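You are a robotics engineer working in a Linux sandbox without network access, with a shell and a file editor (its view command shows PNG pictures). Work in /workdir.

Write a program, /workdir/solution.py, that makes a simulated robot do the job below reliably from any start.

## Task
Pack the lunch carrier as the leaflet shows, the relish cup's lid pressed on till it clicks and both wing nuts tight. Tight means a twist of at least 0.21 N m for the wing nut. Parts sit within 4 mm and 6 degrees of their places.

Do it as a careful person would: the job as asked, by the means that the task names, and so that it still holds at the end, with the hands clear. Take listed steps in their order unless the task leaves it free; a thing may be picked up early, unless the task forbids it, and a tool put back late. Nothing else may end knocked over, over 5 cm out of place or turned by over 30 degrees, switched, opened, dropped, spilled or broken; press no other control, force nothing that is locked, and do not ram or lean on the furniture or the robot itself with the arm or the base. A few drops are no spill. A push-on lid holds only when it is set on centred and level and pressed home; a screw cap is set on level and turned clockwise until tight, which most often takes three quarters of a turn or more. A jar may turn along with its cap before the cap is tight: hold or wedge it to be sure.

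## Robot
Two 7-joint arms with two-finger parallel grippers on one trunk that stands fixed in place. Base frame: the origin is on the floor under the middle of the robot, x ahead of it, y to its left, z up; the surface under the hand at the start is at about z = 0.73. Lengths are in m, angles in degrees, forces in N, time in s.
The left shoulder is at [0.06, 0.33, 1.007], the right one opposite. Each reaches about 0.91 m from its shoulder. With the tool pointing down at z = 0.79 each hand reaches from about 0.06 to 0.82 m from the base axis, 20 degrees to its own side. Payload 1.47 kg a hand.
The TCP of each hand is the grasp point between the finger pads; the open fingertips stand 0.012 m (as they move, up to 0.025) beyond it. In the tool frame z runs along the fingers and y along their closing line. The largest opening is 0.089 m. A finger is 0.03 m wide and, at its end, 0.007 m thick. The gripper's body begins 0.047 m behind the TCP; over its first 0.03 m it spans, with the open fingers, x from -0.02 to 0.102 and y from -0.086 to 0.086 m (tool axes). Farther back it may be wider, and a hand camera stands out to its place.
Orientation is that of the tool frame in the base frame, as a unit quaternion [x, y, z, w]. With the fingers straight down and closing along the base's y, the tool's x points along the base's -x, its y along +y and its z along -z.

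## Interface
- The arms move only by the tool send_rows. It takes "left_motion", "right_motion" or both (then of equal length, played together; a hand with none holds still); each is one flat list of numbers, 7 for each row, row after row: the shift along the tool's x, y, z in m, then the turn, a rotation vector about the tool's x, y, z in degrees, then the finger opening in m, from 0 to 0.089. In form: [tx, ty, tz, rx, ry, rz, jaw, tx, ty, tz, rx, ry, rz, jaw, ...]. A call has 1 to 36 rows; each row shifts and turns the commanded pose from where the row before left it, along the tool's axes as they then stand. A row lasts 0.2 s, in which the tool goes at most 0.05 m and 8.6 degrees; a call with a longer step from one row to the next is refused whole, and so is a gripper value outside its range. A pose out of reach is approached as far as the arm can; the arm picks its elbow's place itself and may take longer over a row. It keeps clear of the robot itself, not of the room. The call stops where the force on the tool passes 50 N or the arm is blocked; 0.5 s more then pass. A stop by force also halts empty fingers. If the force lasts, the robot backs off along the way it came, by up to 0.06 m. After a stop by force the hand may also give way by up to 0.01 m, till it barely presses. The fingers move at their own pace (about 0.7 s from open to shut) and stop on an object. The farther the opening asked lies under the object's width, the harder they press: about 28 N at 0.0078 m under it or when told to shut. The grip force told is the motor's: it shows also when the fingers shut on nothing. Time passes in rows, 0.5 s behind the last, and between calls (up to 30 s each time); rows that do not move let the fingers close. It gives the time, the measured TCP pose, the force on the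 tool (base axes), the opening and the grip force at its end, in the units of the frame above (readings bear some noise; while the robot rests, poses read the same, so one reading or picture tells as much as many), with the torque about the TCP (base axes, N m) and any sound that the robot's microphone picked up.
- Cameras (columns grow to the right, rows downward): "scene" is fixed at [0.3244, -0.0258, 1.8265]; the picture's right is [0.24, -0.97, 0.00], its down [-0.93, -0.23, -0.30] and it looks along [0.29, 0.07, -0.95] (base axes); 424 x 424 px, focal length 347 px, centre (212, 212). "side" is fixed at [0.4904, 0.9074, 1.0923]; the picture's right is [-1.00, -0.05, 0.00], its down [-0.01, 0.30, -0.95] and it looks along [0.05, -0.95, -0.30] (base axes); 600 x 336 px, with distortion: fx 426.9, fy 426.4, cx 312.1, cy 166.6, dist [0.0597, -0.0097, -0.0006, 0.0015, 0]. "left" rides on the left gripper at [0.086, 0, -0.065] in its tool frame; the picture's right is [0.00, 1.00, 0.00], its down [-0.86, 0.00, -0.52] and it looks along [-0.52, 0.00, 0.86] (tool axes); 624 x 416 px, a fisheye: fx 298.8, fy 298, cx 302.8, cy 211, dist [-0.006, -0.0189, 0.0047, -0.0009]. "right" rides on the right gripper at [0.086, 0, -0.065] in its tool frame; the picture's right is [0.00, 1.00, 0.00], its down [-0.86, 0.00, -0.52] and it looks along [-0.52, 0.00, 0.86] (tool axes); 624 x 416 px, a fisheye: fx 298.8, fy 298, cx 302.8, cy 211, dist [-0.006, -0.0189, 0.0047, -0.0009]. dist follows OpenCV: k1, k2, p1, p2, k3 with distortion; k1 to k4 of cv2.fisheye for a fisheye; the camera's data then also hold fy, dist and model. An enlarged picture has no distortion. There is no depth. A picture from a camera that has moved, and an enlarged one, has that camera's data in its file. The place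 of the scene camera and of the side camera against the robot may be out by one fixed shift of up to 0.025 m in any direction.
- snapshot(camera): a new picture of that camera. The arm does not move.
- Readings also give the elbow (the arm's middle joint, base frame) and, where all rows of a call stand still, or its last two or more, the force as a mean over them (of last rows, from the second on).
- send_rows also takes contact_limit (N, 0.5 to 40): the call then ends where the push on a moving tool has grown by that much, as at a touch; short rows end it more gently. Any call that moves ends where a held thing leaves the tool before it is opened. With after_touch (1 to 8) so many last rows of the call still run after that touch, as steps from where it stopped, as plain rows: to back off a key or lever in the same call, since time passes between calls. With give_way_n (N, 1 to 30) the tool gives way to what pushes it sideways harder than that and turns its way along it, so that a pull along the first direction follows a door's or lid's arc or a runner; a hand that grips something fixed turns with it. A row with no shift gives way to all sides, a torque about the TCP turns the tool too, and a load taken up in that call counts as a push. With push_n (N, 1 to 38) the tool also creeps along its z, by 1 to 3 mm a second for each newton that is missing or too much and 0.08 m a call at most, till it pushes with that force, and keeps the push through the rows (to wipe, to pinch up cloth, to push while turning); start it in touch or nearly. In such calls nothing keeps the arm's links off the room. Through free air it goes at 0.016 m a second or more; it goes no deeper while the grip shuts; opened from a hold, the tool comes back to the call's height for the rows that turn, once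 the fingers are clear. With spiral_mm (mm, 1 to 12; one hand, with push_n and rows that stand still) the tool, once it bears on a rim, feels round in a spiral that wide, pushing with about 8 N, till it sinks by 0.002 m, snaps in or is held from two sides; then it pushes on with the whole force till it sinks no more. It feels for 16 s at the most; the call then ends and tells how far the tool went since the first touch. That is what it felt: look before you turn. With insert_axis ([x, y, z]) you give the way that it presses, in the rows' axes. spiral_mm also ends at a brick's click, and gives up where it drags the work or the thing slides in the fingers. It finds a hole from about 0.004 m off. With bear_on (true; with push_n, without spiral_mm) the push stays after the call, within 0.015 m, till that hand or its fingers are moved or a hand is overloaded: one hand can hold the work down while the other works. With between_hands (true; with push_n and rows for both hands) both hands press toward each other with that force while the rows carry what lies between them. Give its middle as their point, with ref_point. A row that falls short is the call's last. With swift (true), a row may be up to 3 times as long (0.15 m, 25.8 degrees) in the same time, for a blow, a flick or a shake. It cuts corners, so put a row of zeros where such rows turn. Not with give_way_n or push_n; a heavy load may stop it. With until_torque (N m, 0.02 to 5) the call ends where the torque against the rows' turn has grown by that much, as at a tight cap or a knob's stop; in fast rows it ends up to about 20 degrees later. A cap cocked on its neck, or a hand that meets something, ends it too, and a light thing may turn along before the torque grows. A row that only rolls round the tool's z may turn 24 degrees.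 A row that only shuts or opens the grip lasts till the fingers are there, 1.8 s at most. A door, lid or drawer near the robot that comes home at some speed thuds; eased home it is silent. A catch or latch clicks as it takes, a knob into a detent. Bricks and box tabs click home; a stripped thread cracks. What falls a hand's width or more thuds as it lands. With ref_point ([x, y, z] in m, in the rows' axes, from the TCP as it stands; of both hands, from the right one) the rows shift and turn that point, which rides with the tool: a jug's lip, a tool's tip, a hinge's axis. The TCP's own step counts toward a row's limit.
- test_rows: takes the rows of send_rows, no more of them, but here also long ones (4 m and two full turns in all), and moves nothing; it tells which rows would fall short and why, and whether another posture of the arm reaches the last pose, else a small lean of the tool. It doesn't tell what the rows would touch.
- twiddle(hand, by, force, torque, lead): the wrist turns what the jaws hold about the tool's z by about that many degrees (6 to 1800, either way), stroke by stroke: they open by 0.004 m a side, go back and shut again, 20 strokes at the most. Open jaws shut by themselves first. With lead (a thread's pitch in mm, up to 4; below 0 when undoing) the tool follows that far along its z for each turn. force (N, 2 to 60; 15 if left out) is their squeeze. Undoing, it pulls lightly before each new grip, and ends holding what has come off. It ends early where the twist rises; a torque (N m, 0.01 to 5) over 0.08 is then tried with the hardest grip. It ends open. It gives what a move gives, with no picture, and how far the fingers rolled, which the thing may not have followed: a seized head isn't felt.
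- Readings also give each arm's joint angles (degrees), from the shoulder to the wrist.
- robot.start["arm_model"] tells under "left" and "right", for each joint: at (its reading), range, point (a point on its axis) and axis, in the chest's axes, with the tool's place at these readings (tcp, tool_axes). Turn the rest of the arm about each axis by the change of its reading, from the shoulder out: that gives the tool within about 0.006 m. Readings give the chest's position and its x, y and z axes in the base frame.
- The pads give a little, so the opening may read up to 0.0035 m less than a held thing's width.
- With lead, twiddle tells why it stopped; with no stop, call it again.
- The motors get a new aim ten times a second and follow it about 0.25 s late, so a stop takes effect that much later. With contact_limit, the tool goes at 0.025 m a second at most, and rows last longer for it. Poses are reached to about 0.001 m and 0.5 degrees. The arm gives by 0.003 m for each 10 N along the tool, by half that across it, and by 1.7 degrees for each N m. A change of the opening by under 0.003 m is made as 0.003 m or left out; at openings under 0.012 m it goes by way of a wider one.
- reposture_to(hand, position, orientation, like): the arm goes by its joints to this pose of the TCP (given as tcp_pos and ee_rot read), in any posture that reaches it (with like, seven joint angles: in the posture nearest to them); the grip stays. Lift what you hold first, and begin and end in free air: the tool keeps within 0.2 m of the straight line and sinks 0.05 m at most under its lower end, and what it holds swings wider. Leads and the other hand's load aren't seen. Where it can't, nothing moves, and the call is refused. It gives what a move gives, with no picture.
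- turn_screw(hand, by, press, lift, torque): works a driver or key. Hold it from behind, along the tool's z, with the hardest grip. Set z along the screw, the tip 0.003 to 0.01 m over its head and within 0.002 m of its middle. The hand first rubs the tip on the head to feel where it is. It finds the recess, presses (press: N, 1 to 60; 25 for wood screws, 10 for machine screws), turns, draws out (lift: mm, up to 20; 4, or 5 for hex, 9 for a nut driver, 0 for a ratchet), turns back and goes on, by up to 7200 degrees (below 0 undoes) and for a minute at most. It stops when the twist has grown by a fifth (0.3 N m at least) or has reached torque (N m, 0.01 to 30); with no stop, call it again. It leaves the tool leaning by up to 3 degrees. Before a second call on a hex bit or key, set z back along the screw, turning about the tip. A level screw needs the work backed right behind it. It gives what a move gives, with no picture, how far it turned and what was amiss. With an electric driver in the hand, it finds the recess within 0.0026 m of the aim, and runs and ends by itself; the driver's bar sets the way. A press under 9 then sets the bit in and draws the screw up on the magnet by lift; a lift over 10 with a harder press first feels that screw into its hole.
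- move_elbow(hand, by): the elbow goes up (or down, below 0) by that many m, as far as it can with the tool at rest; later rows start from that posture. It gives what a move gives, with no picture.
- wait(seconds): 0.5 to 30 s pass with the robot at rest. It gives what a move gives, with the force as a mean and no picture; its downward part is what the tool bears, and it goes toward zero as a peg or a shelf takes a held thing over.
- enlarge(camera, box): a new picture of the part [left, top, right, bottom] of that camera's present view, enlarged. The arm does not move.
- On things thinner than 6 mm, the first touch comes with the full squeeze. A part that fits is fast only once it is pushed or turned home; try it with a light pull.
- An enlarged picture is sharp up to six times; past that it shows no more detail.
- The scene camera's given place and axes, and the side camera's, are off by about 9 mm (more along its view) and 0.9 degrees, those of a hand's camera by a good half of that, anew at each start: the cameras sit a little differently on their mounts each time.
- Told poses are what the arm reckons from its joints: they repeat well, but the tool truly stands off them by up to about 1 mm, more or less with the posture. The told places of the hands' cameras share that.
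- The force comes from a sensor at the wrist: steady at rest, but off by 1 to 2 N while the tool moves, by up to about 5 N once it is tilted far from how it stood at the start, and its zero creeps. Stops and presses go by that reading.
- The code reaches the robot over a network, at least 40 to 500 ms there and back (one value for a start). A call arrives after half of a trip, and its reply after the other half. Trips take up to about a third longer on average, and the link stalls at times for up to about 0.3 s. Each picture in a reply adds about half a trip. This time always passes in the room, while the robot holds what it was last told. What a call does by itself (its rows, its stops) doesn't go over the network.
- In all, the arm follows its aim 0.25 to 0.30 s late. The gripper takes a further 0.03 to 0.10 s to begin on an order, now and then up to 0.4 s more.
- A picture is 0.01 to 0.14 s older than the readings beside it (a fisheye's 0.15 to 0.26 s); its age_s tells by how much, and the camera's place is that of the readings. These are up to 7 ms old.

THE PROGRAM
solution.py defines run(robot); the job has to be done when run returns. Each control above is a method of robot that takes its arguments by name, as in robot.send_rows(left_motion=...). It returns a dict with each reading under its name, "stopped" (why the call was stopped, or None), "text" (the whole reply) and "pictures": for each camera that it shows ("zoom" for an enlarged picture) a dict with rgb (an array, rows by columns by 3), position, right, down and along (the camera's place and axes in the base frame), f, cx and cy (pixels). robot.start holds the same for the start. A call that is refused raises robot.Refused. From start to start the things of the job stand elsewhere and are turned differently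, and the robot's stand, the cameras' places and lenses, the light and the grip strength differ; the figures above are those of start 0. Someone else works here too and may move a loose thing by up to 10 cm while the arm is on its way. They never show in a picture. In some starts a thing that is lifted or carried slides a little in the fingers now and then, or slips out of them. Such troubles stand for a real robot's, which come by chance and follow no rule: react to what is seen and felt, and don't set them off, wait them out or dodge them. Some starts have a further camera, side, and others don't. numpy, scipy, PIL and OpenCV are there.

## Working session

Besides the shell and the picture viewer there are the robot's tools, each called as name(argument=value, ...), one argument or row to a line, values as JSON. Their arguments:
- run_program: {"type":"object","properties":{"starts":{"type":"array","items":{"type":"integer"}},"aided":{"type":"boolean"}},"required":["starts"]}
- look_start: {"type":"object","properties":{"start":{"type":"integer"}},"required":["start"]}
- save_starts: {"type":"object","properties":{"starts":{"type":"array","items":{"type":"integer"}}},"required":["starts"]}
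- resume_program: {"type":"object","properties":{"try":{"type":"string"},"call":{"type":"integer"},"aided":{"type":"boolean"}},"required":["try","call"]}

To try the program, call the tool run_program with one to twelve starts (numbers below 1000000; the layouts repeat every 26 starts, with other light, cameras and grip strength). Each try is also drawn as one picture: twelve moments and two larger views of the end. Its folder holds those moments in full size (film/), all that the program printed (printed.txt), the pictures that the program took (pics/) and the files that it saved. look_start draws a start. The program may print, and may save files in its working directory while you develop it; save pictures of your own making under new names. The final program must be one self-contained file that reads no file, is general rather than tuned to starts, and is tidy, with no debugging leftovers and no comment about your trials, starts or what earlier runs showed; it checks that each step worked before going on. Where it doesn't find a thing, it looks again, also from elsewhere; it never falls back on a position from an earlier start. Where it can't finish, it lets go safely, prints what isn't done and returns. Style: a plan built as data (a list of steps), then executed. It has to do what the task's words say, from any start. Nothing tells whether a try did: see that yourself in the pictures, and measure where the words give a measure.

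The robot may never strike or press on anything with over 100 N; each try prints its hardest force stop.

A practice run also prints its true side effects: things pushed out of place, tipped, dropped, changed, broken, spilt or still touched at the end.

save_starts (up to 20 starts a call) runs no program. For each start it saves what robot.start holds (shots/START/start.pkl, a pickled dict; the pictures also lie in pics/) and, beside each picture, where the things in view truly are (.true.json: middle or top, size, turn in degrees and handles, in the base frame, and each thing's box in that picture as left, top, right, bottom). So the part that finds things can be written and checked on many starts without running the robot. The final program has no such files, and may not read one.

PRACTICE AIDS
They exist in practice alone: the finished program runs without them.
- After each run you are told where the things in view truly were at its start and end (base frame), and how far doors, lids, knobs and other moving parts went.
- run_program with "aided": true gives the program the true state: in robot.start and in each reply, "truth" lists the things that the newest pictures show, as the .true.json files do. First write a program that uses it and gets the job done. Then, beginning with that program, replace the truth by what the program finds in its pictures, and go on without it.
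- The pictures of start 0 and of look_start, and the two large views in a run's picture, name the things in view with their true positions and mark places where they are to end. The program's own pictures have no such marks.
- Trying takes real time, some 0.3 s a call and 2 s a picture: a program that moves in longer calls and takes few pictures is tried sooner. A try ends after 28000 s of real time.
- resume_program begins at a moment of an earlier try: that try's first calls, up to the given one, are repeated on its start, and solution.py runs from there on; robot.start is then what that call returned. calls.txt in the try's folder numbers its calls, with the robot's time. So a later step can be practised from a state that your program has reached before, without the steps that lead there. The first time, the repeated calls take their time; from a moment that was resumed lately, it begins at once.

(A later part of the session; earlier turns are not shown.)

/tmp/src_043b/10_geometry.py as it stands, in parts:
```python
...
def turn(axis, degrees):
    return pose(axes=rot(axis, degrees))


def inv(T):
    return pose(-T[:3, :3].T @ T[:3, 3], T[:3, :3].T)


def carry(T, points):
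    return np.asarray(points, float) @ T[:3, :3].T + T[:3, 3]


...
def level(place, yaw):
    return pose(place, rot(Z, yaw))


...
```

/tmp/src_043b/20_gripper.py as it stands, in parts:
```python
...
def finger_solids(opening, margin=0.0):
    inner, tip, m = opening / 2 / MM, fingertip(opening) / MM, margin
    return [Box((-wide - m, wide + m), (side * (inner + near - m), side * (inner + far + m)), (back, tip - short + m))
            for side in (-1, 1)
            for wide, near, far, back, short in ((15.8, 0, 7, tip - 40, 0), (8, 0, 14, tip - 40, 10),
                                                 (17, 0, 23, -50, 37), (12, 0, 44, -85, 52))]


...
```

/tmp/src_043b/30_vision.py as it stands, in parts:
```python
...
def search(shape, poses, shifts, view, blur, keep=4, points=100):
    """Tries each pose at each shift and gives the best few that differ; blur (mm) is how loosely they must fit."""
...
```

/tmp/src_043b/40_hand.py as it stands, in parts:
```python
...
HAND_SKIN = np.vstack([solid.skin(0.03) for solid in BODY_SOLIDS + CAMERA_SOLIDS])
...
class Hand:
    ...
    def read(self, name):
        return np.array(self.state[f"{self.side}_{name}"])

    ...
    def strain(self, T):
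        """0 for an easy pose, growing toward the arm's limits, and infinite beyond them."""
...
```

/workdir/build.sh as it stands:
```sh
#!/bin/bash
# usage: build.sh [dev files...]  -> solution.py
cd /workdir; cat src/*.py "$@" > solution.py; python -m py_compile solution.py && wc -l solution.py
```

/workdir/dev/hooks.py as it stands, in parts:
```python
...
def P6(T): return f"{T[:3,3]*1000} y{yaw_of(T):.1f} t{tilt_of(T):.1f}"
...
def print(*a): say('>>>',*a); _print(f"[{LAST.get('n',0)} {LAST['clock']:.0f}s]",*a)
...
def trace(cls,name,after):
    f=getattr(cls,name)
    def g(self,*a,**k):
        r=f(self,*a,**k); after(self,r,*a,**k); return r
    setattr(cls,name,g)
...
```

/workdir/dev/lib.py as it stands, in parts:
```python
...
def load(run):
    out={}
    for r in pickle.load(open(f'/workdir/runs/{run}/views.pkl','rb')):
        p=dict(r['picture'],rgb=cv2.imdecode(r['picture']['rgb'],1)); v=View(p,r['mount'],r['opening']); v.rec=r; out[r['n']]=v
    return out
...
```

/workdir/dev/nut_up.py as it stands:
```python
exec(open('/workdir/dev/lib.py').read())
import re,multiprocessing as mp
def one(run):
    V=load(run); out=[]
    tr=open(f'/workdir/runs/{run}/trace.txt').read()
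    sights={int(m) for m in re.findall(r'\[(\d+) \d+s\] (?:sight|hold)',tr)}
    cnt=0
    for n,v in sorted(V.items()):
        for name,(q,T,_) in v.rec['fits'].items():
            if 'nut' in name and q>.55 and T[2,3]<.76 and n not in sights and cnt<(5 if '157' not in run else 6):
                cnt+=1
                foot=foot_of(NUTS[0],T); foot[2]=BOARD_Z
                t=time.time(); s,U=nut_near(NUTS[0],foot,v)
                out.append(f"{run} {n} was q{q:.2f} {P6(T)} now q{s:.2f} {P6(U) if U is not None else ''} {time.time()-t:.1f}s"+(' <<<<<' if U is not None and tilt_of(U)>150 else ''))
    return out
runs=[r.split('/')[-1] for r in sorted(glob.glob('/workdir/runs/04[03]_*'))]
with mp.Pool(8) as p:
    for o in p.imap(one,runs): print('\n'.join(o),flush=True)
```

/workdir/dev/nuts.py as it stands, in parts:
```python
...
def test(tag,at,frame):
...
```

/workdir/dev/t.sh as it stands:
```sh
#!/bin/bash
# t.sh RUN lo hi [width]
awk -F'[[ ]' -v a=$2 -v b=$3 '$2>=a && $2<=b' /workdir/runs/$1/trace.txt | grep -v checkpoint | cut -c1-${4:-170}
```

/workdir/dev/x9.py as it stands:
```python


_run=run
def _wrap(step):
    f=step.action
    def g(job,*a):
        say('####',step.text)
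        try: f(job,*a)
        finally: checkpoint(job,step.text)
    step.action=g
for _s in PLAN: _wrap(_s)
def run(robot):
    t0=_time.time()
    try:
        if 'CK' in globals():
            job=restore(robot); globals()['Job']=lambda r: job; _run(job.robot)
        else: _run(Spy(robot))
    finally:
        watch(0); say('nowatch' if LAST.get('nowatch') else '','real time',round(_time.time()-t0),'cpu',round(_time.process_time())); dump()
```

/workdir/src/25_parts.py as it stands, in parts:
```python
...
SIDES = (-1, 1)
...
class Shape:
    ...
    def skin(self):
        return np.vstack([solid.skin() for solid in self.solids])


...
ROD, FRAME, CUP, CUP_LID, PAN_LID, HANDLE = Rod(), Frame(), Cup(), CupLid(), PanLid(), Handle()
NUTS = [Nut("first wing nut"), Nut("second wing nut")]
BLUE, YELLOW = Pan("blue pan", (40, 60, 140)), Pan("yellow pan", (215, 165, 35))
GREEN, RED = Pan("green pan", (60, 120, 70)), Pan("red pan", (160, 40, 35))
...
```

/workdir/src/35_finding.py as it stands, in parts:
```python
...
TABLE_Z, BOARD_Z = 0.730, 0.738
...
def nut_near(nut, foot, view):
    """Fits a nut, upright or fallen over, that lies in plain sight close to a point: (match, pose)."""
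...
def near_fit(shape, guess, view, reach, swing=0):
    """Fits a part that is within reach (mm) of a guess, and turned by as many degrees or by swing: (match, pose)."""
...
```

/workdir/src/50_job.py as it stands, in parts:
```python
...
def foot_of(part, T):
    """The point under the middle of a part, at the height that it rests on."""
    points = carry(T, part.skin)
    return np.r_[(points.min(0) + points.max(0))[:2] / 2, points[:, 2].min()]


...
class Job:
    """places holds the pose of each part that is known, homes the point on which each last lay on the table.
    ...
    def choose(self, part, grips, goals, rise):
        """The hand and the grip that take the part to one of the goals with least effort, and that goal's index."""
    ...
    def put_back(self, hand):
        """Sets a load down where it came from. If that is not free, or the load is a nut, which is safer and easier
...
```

```bash
cd /workdir; python - <<'E'
import re,glob,numpy as np
for f in sorted(glob.glob('runs/03[68]_*/trace.txt')+glob.glob('runs/04[03]_*/trace.txt')):
    L=open(f).read().split('\n'); step=''; last=None
    for i,l in enumerate(L):
        if '####' in l: step=l.split('#### ')[1]
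        m=re.search(r'hold vs plan \[(.*?)\]',l)
        if m:
            h=np.array(m.group(1).split(),float)
            if 'feel False load' in L[i-1] or ('feel False load' in L[i-2] and 'SOUND' in L[i-1]):
                if 'thread' in step or 'nut' in step:
                    print(f.split('/')[1],l.split(']')[0],step[:26],re.search(r'load \[.*?\]',L[i-1]+L[i-2]).group(0),'dh',np.round(h-last,1),'|',L[i+1].split('] ',1)[1][:70])
            last=h
E
```

```text
036_start108 [584 984s set the first wing nut on  load [ 531.  -146.   930.7] dh [ 0.  -0.2 -0.1  0.   0.   0.1] | lined [ 0.2 -0.1 -0.3] asked [0. 0. 0.]
040_start141 [209 326s thread the red pan on the  load [549.4 -25.6 854.8] dh [ 0.3  0.1 -3.1  0.2  0.2  0.8] | sight red pan [550.1 -25.7 851. ] y-3.9 t0.3 q0.85
040_start142 [237 408s thread the red pan on the  load [547.  -42.2 854.2] dh [ 2.8  0.  -0.2  0.  -4.7 -0.1] | lined [-0.1  0.4  0.3] asked [0. 0. 0.]
040_start144 [166 270s thread the green pan on th load [540.8 -69.7 816.1] dh [-0.2  0.1 -1.9  0.   0.5 -0.7] | sight green pan [541.6 -69.1 813.7] y1.5 t0.5 q0.81
040_start144 [874 1412s set the second wing nut on load [469.2 -72.2 930.5] dh [ 0.   0.  -0.1 -0.1  0.   0.1] | lined [0.2 0.  0.1] asked [0.5 0.5 0.4]
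040_start144 [883 1424s set the second wing nut on load [468.8 -72.7 929.8] dh [ 0.  -0.1  0.   0.  -0.   0. ] | lined [ 0.4 -0.4  0. ] asked [ 0.   0.4 -0.3]
040_start144 [890 1432s set the second wing nut on load [469.9 -73.6 931. ] dh [0.  0.1 0.  0.  0.  0.1] | lined [ 0.2  0.5 -0.4] asked [0. 0. 0.]
043_start153 [828 1487s set the second wing nut on load [623.2 122.9 930.4] dh [ 0.  -0.3  0.4 -0.7  0.  -0.7] | lined [-0.   0.2 -0.2] asked [-0.1 -0.4 -0.3]
043_start153 [837 1500s set the second wing nut on load [623.5 123.4 930.8] dh [ 0.2  0.6 -0.5  0.4 -0.1 -0.1] | lined [-0.  -0.7  0.2] asked [0. 0. 0.]
043_start153 [842 1508s set the second wing nut on load [624.5 123.7 930.3] dh [-0.3 -0.6  0.5 -0.3  0.   0.1] | SOUND ['heard: thud'] []
043_start153 [991 1790s set the second wing nut on load [624.2 123.9 929.2] dh [-0.4  1.8 -0.3 -0.4 -0.3 -7. ] | lined [-0.7  0.1  0.2] asked [0. 0. 0.]
043_start157 [548 1058s set the first wing nut on  load [550.1  54.3 929.5] dh [ 0.   0.1  0.   0.5  0.1 -0.3] | lined [-0.1  0.5  0.7] asked [0. 0. 0.]
043_start157 [557 1072s set the first wing nut on  load [550.3  55.2 929.7] dh [ 0.   0.1  0.1  0.5  0.  -0.1] | lined [-0.3 -0.2  0.2] asked [0. 0. 0.]
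043_start157 [564 1082s set the first wing nut on  load [550.1  54.5 929.6] dh [ 0.1  0.1  0.   0.3 -0.1  0.1] | lined [ 0.1 -0.3  0.7] asked [0. 0. 0.]
043_start157 [569 1090s set the first wing nut on  load [549.2  54.2 929.9] dh [ 0.  -0.1 -0.2  0.3  0.8 -0.8] | lined [-0.4  0.   0.1] asked [-0.3 -0.2 -0.3]
043_start157 [578 1104s set the first wing nut on  load [549.5  55.7 930.1] dh [ 0.   0.3  0.3 -0.2 -0.7  0.5] | lined [-0.2  0.4 -0. ] asked [0. 0. 0.]
043_start165 [126 229s thread the yellow pan on t load [580.2   8.7 887.4] dh [-1.3 -0.3 -4.6 -0.3  1.3 -1.1] | lined [-0.2 -0.1  0.2] asked [-0.1 -0.1 -0.8]
043_start167 [159 288s thread the green pan on th load [547.8 -26.3 816.8] dh [-2.3 -0.2 -0.8 -0.5  3.9  0.1] | sight green pan [544.7 -25.7 816. ] y-4.9 t3.6 q0.81
043_start167 [214 368s thread the red pan on the  load [547.6 -25.5 855.1] dh [-1.1  0.1  0.4  0.3  1.9  0.1] | lined [-0.2  0.3  0.4] asked [0. 0. 0.]
043_start167 [221 377s thread the red pan on the  load [547.4 -25.7 855.8] dh [-1.1  0.1  0.1  0.1  1.9  0. ] | lined [-0.2  0.5  0. ] asked [0. 0. 0.]
043_start167 [228 387s thread the red pan on the  load [548.  -25.6 855. ] dh [-0.8  0.1  0.4  0.1  1.5  0. ] | sight red pan [546.3 -25.9 853.7] y-5.5 t3.3 q0.87
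043_start167 [689 1195s thread the handle on the r load [547.6 -25.3 889.1] dh [ 2.9  0.5  0.6  0.5 -2.6  0.1] | lined [-0.2  0.1  0.9] asked [0. 0. 0.]
043_start167 [694 1202s thread the handle on the r load [549.  -26.4 889.3] dh [ 4.3  0.2 -0.4  0.1 -2.9  0.3] | sight handle [545.3 -25.6 886.7] y174.9 t3.1 q0.82
```

```bash
cd /workdir; pkill -f nut_up.py; python - <<'E'
s=open('dev/nut_up.py').read()
s=s[:s.index('runs=[')]+'''
for r in sys.argv[1:]: print('\\n'.join(one(r)),flush=True)
'''
open('dev/nut_up.py','w').write(s)
E
echo 'PLAN[:]=PLAN[:5]' > dev/cut5.py; ./build.sh dev/hooks.py runs/043_start167/ck_112.txt dev/cut5.py dev/x9.py
OMP_NUM_THREADS=1 nohup python dev/nut_up.py 043_start157 043_start153 043_start158 043_start159 043_start160 043_start161 043_start162 043_start163 043_start164 043_start165 043_start166 040_start141 040_start142 040_start144 > /tmp/nut_up.txt 2>&1 &
sleep 45; cat /tmp/nut_up.txt
```

```text
2202 solution.py
043_start157 430 was q0.81 [ 779.94 -198.19  746.43] y141.56 t89.4 now q0.80 [ 780.11 -198.09  745.86] y141.54 t89.4 1.1s
043_start157 432 was q0.78 [ 761.35 -260.4   745.68] y-121.84 t90.3 now q0.78 [ 761.21 -260.39  746.33] y-121.91 t90.2 1.3s
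043_start157 506 was q0.80 [ 761.35 -260.14  746.59] y-121.88 t90.2 now q0.75 [ 761.46 -260.2   745.79] y-122.53 t89.9 1.3s
043_start157 782 was q0.63 [ 440.24 -390.1   738.19] y54.62 t0.4 now q0.87 [ 442.99 -386.15  751.14] y54.96 t179.0 1.2s <<<<<
043_start157 843 was q0.63 [ 439.7  -391.45  737.48] y54.82 t0.7 now q0.66 [ 439.66 -391.52  737.42] y54.62 t1.0 1.2s
043_start157 905 was q0.65 [ 439.4  -391.73  737.16] y54.20 t1.6 now q0.86 [ 442.15 -387.69  750.15] y55.02 t179.2 1.3s <<<<<
043_start153 423 was q0.82 [ 650.43 -197.05  744.55] y36.01 t89.9 now q0.82 [ 650.42 -197.04  744.5 ] y36.01 t89.9 1.4s
043_start153 424 was q0.66 [ 767.34 -222.68  747.7 ] y61.99 t89.6 now q0.66 [ 767.2  -222.72  748.18] y62.09 t89.7 1.3s
043_start153 737 was q0.79 [ 604.81 -258.11  744.39] y-103.74 t90.2 now q0.79 [ 604.95 -258.1   744.96] y-103.58 t90.4 1.3s
043_start153 782 was q0.76 [ 606.84 -242.94  743.15] y-105.40 t90.2 now q0.76 [ 606.85 -242.95  743.2 ] y-105.45 t90.1 1.3s
043_start153 874 was q0.83 [851.59 138.42 741.  ] y-68.50 t90.9 now q0.82 [851.21 137.53 741.77] y-68.62 t90.8 1.2s
043_start158 464 was q0.77 [ 685.44 -172.28  746.92] y-129.24 t89.7 now q0.77 [ 685.48 -172.14  746.44] y-129.32 t89.9 1.1s
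043_start158 465 was q0.75 [ 661.11 -231.07  745.75] y60.50 t92.2 now q0.75 [ 661.12 -231.06  745.54] y60.47 t92.1 1.2s
043_start159 452 was q0.84 [ 654.5  -365.68  743.53] y-5.78 t89.2 now q0.84 [ 654.48 -365.74  743.36] y-5.78 t89.2 1.2s
043_start159 453 was q0.86 [ 788.87 -306.02  742.28] y-172.17 t92.4 now q0.85 [ 789.19 -306.09  741.07] y-171.99 t91.9 1.2s
043_start160 490 was q0.76 [ 778.1  -398.88  746.83] y95.17 t89.2 now q0.76 [ 778.09 -398.88  746.84] y95.25 t89.2 1.3s
043_start160 492 was q0.71 [ 699.56 -405.67  743.21] y-39.38 t90.8 now q0.71 [ 699.58 -405.78  742.93] y-39.29 t90.4 1.3s
043_start161 750 was q0.79 [ 789.03 -391.08  746.34] y40.82 t89.2 now q0.79 [ 789.17 -391.25  745.92] y40.95 t89.2 1.3s
043_start161 751 was q0.80 [ 695.7  -461.54  744.88] y-95.87 t91.0 now q0.80 [ 695.72 -461.6   744.79] y-95.95 t91.0 1.3s
043_start162 438 was q0.85 [ 655.9  -216.41  745.89] y-40.58 t90.7 now q0.84 [ 655.87 -216.36  745.61] y-40.57 t90.8 1.3s
043_start162 439 was q0.73 [ 762.81 -365.77  735.23] y90.11 t0.5 now q0.72 [ 762.79 -365.72  735.36] y90.13 t0.4 1.3s
043_start163 400 was q0.83 [ 781.7  -395.74  745.56] y76.86 t89.4 now q0.83 [ 781.72 -395.76  745.49] y76.85 t89.4 1.2s
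043_start163 401 was q0.81 [ 700.17 -388.13  745.57] y-126.79 t90.5 now q0.80 [ 700.16 -388.01  745.88] y-126.78 t90.5 1.2s
043_start164 430 was q0.84 [ 748.18 -389.51  743.64] y-6.83 t89.7 now q0.83 [ 748.38 -389.88  742.6 ] y-7.08 t89.8 1.2s
043_start164 432 was q0.72 [ 685.55 -318.88  744.94] y65.44 t87.3 now q0.69 [ 685.31 -318.69  745.87] y65.08 t89.2 1.3s
043_start165 532 was q0.80 [ 792.25 -352.9   744.53] y-167.25 t90.2 now q0.79 [ 792.39 -352.99  744.22] y-167.08 t90.2 1.2s
043_start165 533 was q0.82 [ 678.46 -299.63  734.31] y-7.96 t85.2 now q0.81 [ 678.43 -299.66  734.32] y-7.81 t85.0 1.2s
```

```bash
cd /workdir; cat > /tmp/t1.py <<'E'
__name__='x'
exec(open('/workdir/dev/nuts.py').read())
V=load('043_start157')
nut=NUTS[0]
s,T=nut_near(nut,np.array([.440,-.390,BOARD_Z]),V[782]); print(s,P6(T))
print('close',near_fit(nut,T,V[787],12)[0],P6(near_fit(nut,T,V[787],12)[1]))
T=near_fit(nut,T,V[787],12)[1]
frame=level((.572,.123,.73),71.5)
for at in [T]+[level((x,y,z),yaw)@nut.fallen[0][-1] for x,y,z,yaw in((.7,-.3,.738,20),(.62,.3,.73,100),(.5,-.1,.73,150))]:
    test('t',at,frame)
    job=Job(r); job.places={FRAME:frame,nut:at}
    h,g,k=job.choose(nut,moving_grips,[at],0.04); del job.places[nut]
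    h.load,h.hold,h.attitude,h.grip=nut,inv(g.at),at,g
    leaning=[h.attitude@turn(X,25*s) for s in SIDES]; h.attitude=max(leaning,key=lambda T:(T@inv(h.hold))[2,0])
    job.homes={BLUE:np.array([.56,-.24,.738]),RED:np.array([.56,.38,.738]),nut:foot_of(nut,at)}
    def pd(hand,place):
        tool=place@inv(hand.hold); f=np.vstack([s.skin() for s in finger_solids(.032)])
        print('   put',P6(place),'tool',P6(tool),'finger low',carry(tool,f)[:,2].min()*1000,'body low',carry(tool,HAND_SKIN)[:,2].min()*1000,'strain',hand.strain(tool))
    job.put_down=pd; job.put_back(h)
E
OMP_NUM_THREADS=1 timeout 100 python /tmp/t1.py; tail -n +28 /tmp/nut_up.txt | grep -c '<<<'; tail -n +28 /tmp/nut_up.txt | wc -l
```

```text
0.865697860365809 [ 442.99 -386.16  751.13] y54.97 t179.0
close 0.8491579819533492 [ 438.87 -391.43  748.73] y54.00 t179.7
t [ 438.87 -391.43  748.73] y54.00 t179.7 roll 0 low 730.0 | MOVE right open 24 lean 15 cost 3.5 sink 13 tool [ 442.28 -386.66  766.72] y53.93 t165.2 3.5s
   put [ 555.94 -237.1   755.71] y54.00 t154.7 tool [ 553.21 -227.87  772.  ] y47.48 t151.0 finger low 737.5219568104418 body low 783.0991927979294 strain 0.3363653991563126
t [ 700.  -300.   756.7] y20.00 t180.0 roll 0 low 738.0 | MOVE right open 42 lean 0 cost -0.0 sink 5 tool [ 700.   -300.    763.04] y-70.00 t180.0 3.5s
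   put [ 558.31 -236.24  755.69] y20.00 t155.0 tool [ 557.39 -233.72  761.43] y-70.00 t155.0 finger low 732.9685212096439 body low 792.9806694003153 strain 0.6888723368713905
t [620.  300.  748.7] y100.00 t180.0 roll 0 low 730.0 | MOVE left open 24 lean 0 cost 2.3 sink 13 tool [620.   300.   763.47] y100.00 t180.0 3.8s
   put [562.81 380.86 755.69] y100.00 t155.0 tool [568.96 381.94 769.07] y-80.00 t155.0 finger low 737.563460817791 body low 788.362530902595 strain 0.05717088662905968
t [ 500.  -100.   748.7] y150.00 t180.0 roll 0 low 730.0 | MOVE left open 24 lean 0 cost 2.4 sink 13 tool [ 506.93 -104.    763.47] y-30.00 t180.0 3.6s
   put [562.47 384.29 755.69] y150.00 t155.0 tool [572.52 385.7  769.07] y-30.00 t155.0 finger low 737.5634608178016 body low 788.3625309026055 strain 0.00932092157794702
0
9
```

resume_program(
  try="043_start167",
  call=112,
)

```text
start 167: the program ran to its end; ended at 372 s after 100 calls; force stops 0; side effects: none; picture: runs/044_start167/film.png
truly, at the start (base frame, m): carrier frame middle [0.548, -0.026, 0.83], turned 175.0 degrees; blue lunch pan middle [0.536, -0.409, 0.759], turned -71.0 degrees; yellow lunch pan middle [0.56, 0.33, 0.759], turned 0.0 degrees; green lunch pan middle [0.56, -0.24, 0.759], turned 0.0 degrees; red lunch pan middle [0.56, 0.18, 0.759], turned 0.0 degrees; relish cup middle [0.784, 0.236, 0.75], turned 169.0 degrees; lunch pan lid middle [0.733, 0.335, 0.751], turned -90.0 degrees; carrier handle middle [0.744, -0.416, 0.774], turned -91.0 degrees; relish cup lid middle [0.735, 0.138, 0.744], turned -90.0 degrees; wing nut middle [0.705, -0.415, 0.747], turned -90.0 degrees; wing nut middle [0.656, -0.401, 0.745], turned 0.0 degrees; parts board middle [0.63, 0.255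, 0.734], turned -90.0 degrees
truly, at the end (base frame, m): carrier frame middle [0.548, -0.026, 0.83], turned 175.0 degrees; blue lunch pan middle [0.549, -0.025, 0.757], turned -5.0 degrees; yellow lunch pan middle [0.548, -0.027, 0.795], turned -5.0 degrees; green lunch pan middle [0.548, -0.026, 0.833], turned -4.0 degrees; red lunch pan middle [0.548, -0.025, 0.871], turned -5.0 degrees; relish cup middle [0.784, 0.236, 0.75], turned 169.0 degrees; lunch pan lid middle [0.733, 0.335, 0.751], turned -90.0 degrees; carrier handle middle [0.744, -0.416, 0.774], turned -91.0 degrees; relish cup lid middle [0.735, 0.138, 0.744], turned -90.0 degrees; wing nut middle [0.705, -0.415, 0.747], turned -90.0 degrees; wing nut middle [0.654, -0.401, 0.745], turned 0.0 degrees; parts board middle [0.63, -0.315, 0.734], turned -90.0 degrees; parts board middle [0.63, 0.255, 0.734], turned -90.0 degrees
[212 372s] The carrier is packed and both wing nuts are tight.
```

```bash
cd /workdir; dev/t.sh 044_start167 145 215 200
```

```text
[145 265s] feel True load [546.6 -26.8 913.7] y-4.8 t0.4 F [ 0.4  0.  -2.7]
[150 272s] lined [-0.1 -0.1 -0.8] asked [0.7 0.8 0. ]
[151 276s] feel True load [547.1 -26.2 890. ] y-4.9 t0.1 F [ 0.2 -0.1 -2.6]
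[153 278s] rod [621.2 -32.8 931.6] was [621.3 -32.4 930.9] elev 47 q0.66
[154 283s] feel False load [547.7 -26.  814.6] y-4.8 t0.2 F [ 0.1  0.  -1.4]
[159 289s] sight green pan [548.5 -25.9 814.1] y-4.5 t0.7 q0.78
[159 289s] #### thread the red pan on the rods
[159 289s] == red pan right grip [ -0.  -54.   53.1] y-0.0 t180.0 at [558.9 179.3 737. ] y-0.1 t0.4
[163 294s] rod [621.2 -32.4 931.7] was [621.3 -32.4 930.9] elev 77 q0.75
[167 299s] rod [473.7 -19.5 931.6] was [473.9 -19.6 930.9] elev 77 q0.69
[167 299s] frame [547.3 -25.9 730.9] y175.0 t0.0 miss 0.00
[167 299s] == red pan right grip [ -0.  -54.   53.1] y-0.0 t180.0 at [558.9 179.3 737. ] y-0.1 t0.4
[172 307s] sight red pan [561.4 180.4 740.5] y-0.2 t0.7 q0.90
[172 307s] == red pan right grip [ -0.  -54.   53.1] y-0.0 t180.0 at [561.4 180.4 740.5] y-0.2 t0.7
[176 312s] sight red pan [560.9 180.  740.2] y-0.3 t0.7 q0.90
[178 316s] feel True tool [560.1 126.4 791.9] y-0.4 t179.4 F [ 0.3 -0.1  0.2]
[179 317s] closed r [560.  126.4 792.1] y-0.4 t179.4 lag [-0.1 -0.6  0.9] F [0.6 0.1 0. ] M [-0.01  0.07 -0.01] jaw 5.7 26.6
[180 319s] feel True load [560.8 180.  764. ] y-0.3 t0.6 F [ 0.3 -0.3 -1.3]
[182 320s] hold vs plan [ 0.2 -0.7  0.9  0.1  0.  -0.6] q0.86 jaw 5.7 27.4
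[186 327s] rod [621.7 -32.2 931.7] was [621.  -32.4 930.9] elev 80 q0.78
[190 333s] rod [473.9 -19.4 930.6] was [473.6 -19.5 930.9] elev 79 q0.74
[190 333s] frame [547.7 -25.8 730.9] y175.1 t0.0 miss 0.08
[194 338s] hold vs plan [ 0.2 -0.9  0.9 -0.1  0.1 -0.6] q0.86 jaw 5.7 26.7
[195 342s] feel True load [547.3 -24.2 913.3] y-5.1 t0.1 F [ 0.4 -0.1 -1.1]
[200 348s] lined [ 0.   0.4 -0.2] asked [ 0.4 -1.   0.3]
[201 353s] feel True load [548.3 -25.8 890.7] y-5.1 t0.1 F [ 0.4  0.  -1.5]
[203 354s] rod [621.  -32.6 931.7] was [621.5 -32.2 930.9] elev 54 q0.77
[204 358s] feel False load [548.3 -25.6 852.2] y-5.2 t0.1 F [-0.2 -0.3  0.3]
[209 363s] sight red pan [549.  -25.7 852.1] y-5.0 t0.6 q0.85
[212 372s] >>> The carrier is packed and both wing nuts are tight.
[212 372s]  real time 222 cpu 9
```

```bash
cd /workdir; pkill -f nut_up.py; grep -c '<<<' /tmp/nut_up.txt; wc -l < /tmp/nut_up.txt; ./build.sh; awk 'length>120' solution.py | wc -l; python -m pyflakes solution.py 2>&1 | head; grep -n -i -E "open\(|pickle|truth|imwrite|debug|start [0-9]" solution.py; grep -n "print(" solution.py; head -30 solution.py; cp -r src /tmp/src_045; cp solution.py /tmp/final_045.py
```

```text
2
36
2072 solution.py
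0
python3.13: No module named pyflakes
2061:            print(f"Could not {step.text}: {trouble}.")
2070:            print(f"Could not take the hands away: {trouble}.")
2072:    print(f"Not done: {'; '.join(undone)}." if undone else "The carrier is packed and both wing nuts are tight.")
"""Packs the lunch carrier: four pans, the closed relish cup, the pan lid, the handle and two tight wing nuts.

Parts are found by fitting their outlines to the hand cameras' pictures. PLAN, at the end, lists the steps. Each
checks its own result; after a slip or any other trouble the table is looked over again and the step is repeated.
"""
import contextlib
import functools
import itertools
import re
from dataclasses import dataclass, replace

import cv2
import numpy as np
from scipy.spatial.transform import Rotation

MM = 0.001
X, Y, Z = np.eye(3)


# ---------------------------------------------------------------- geometry

def unit(v):
    return np.asarray(v, float) / (np.linalg.norm(v, axis=-1, keepdims=True) + 1e-12)


def rot(axis, degrees):
    return Rotation.from_rotvec(unit(axis) * degrees, degrees=True).as_matrix()


def pose(place=(0, 0, 0), axes=np.eye(3)):
```

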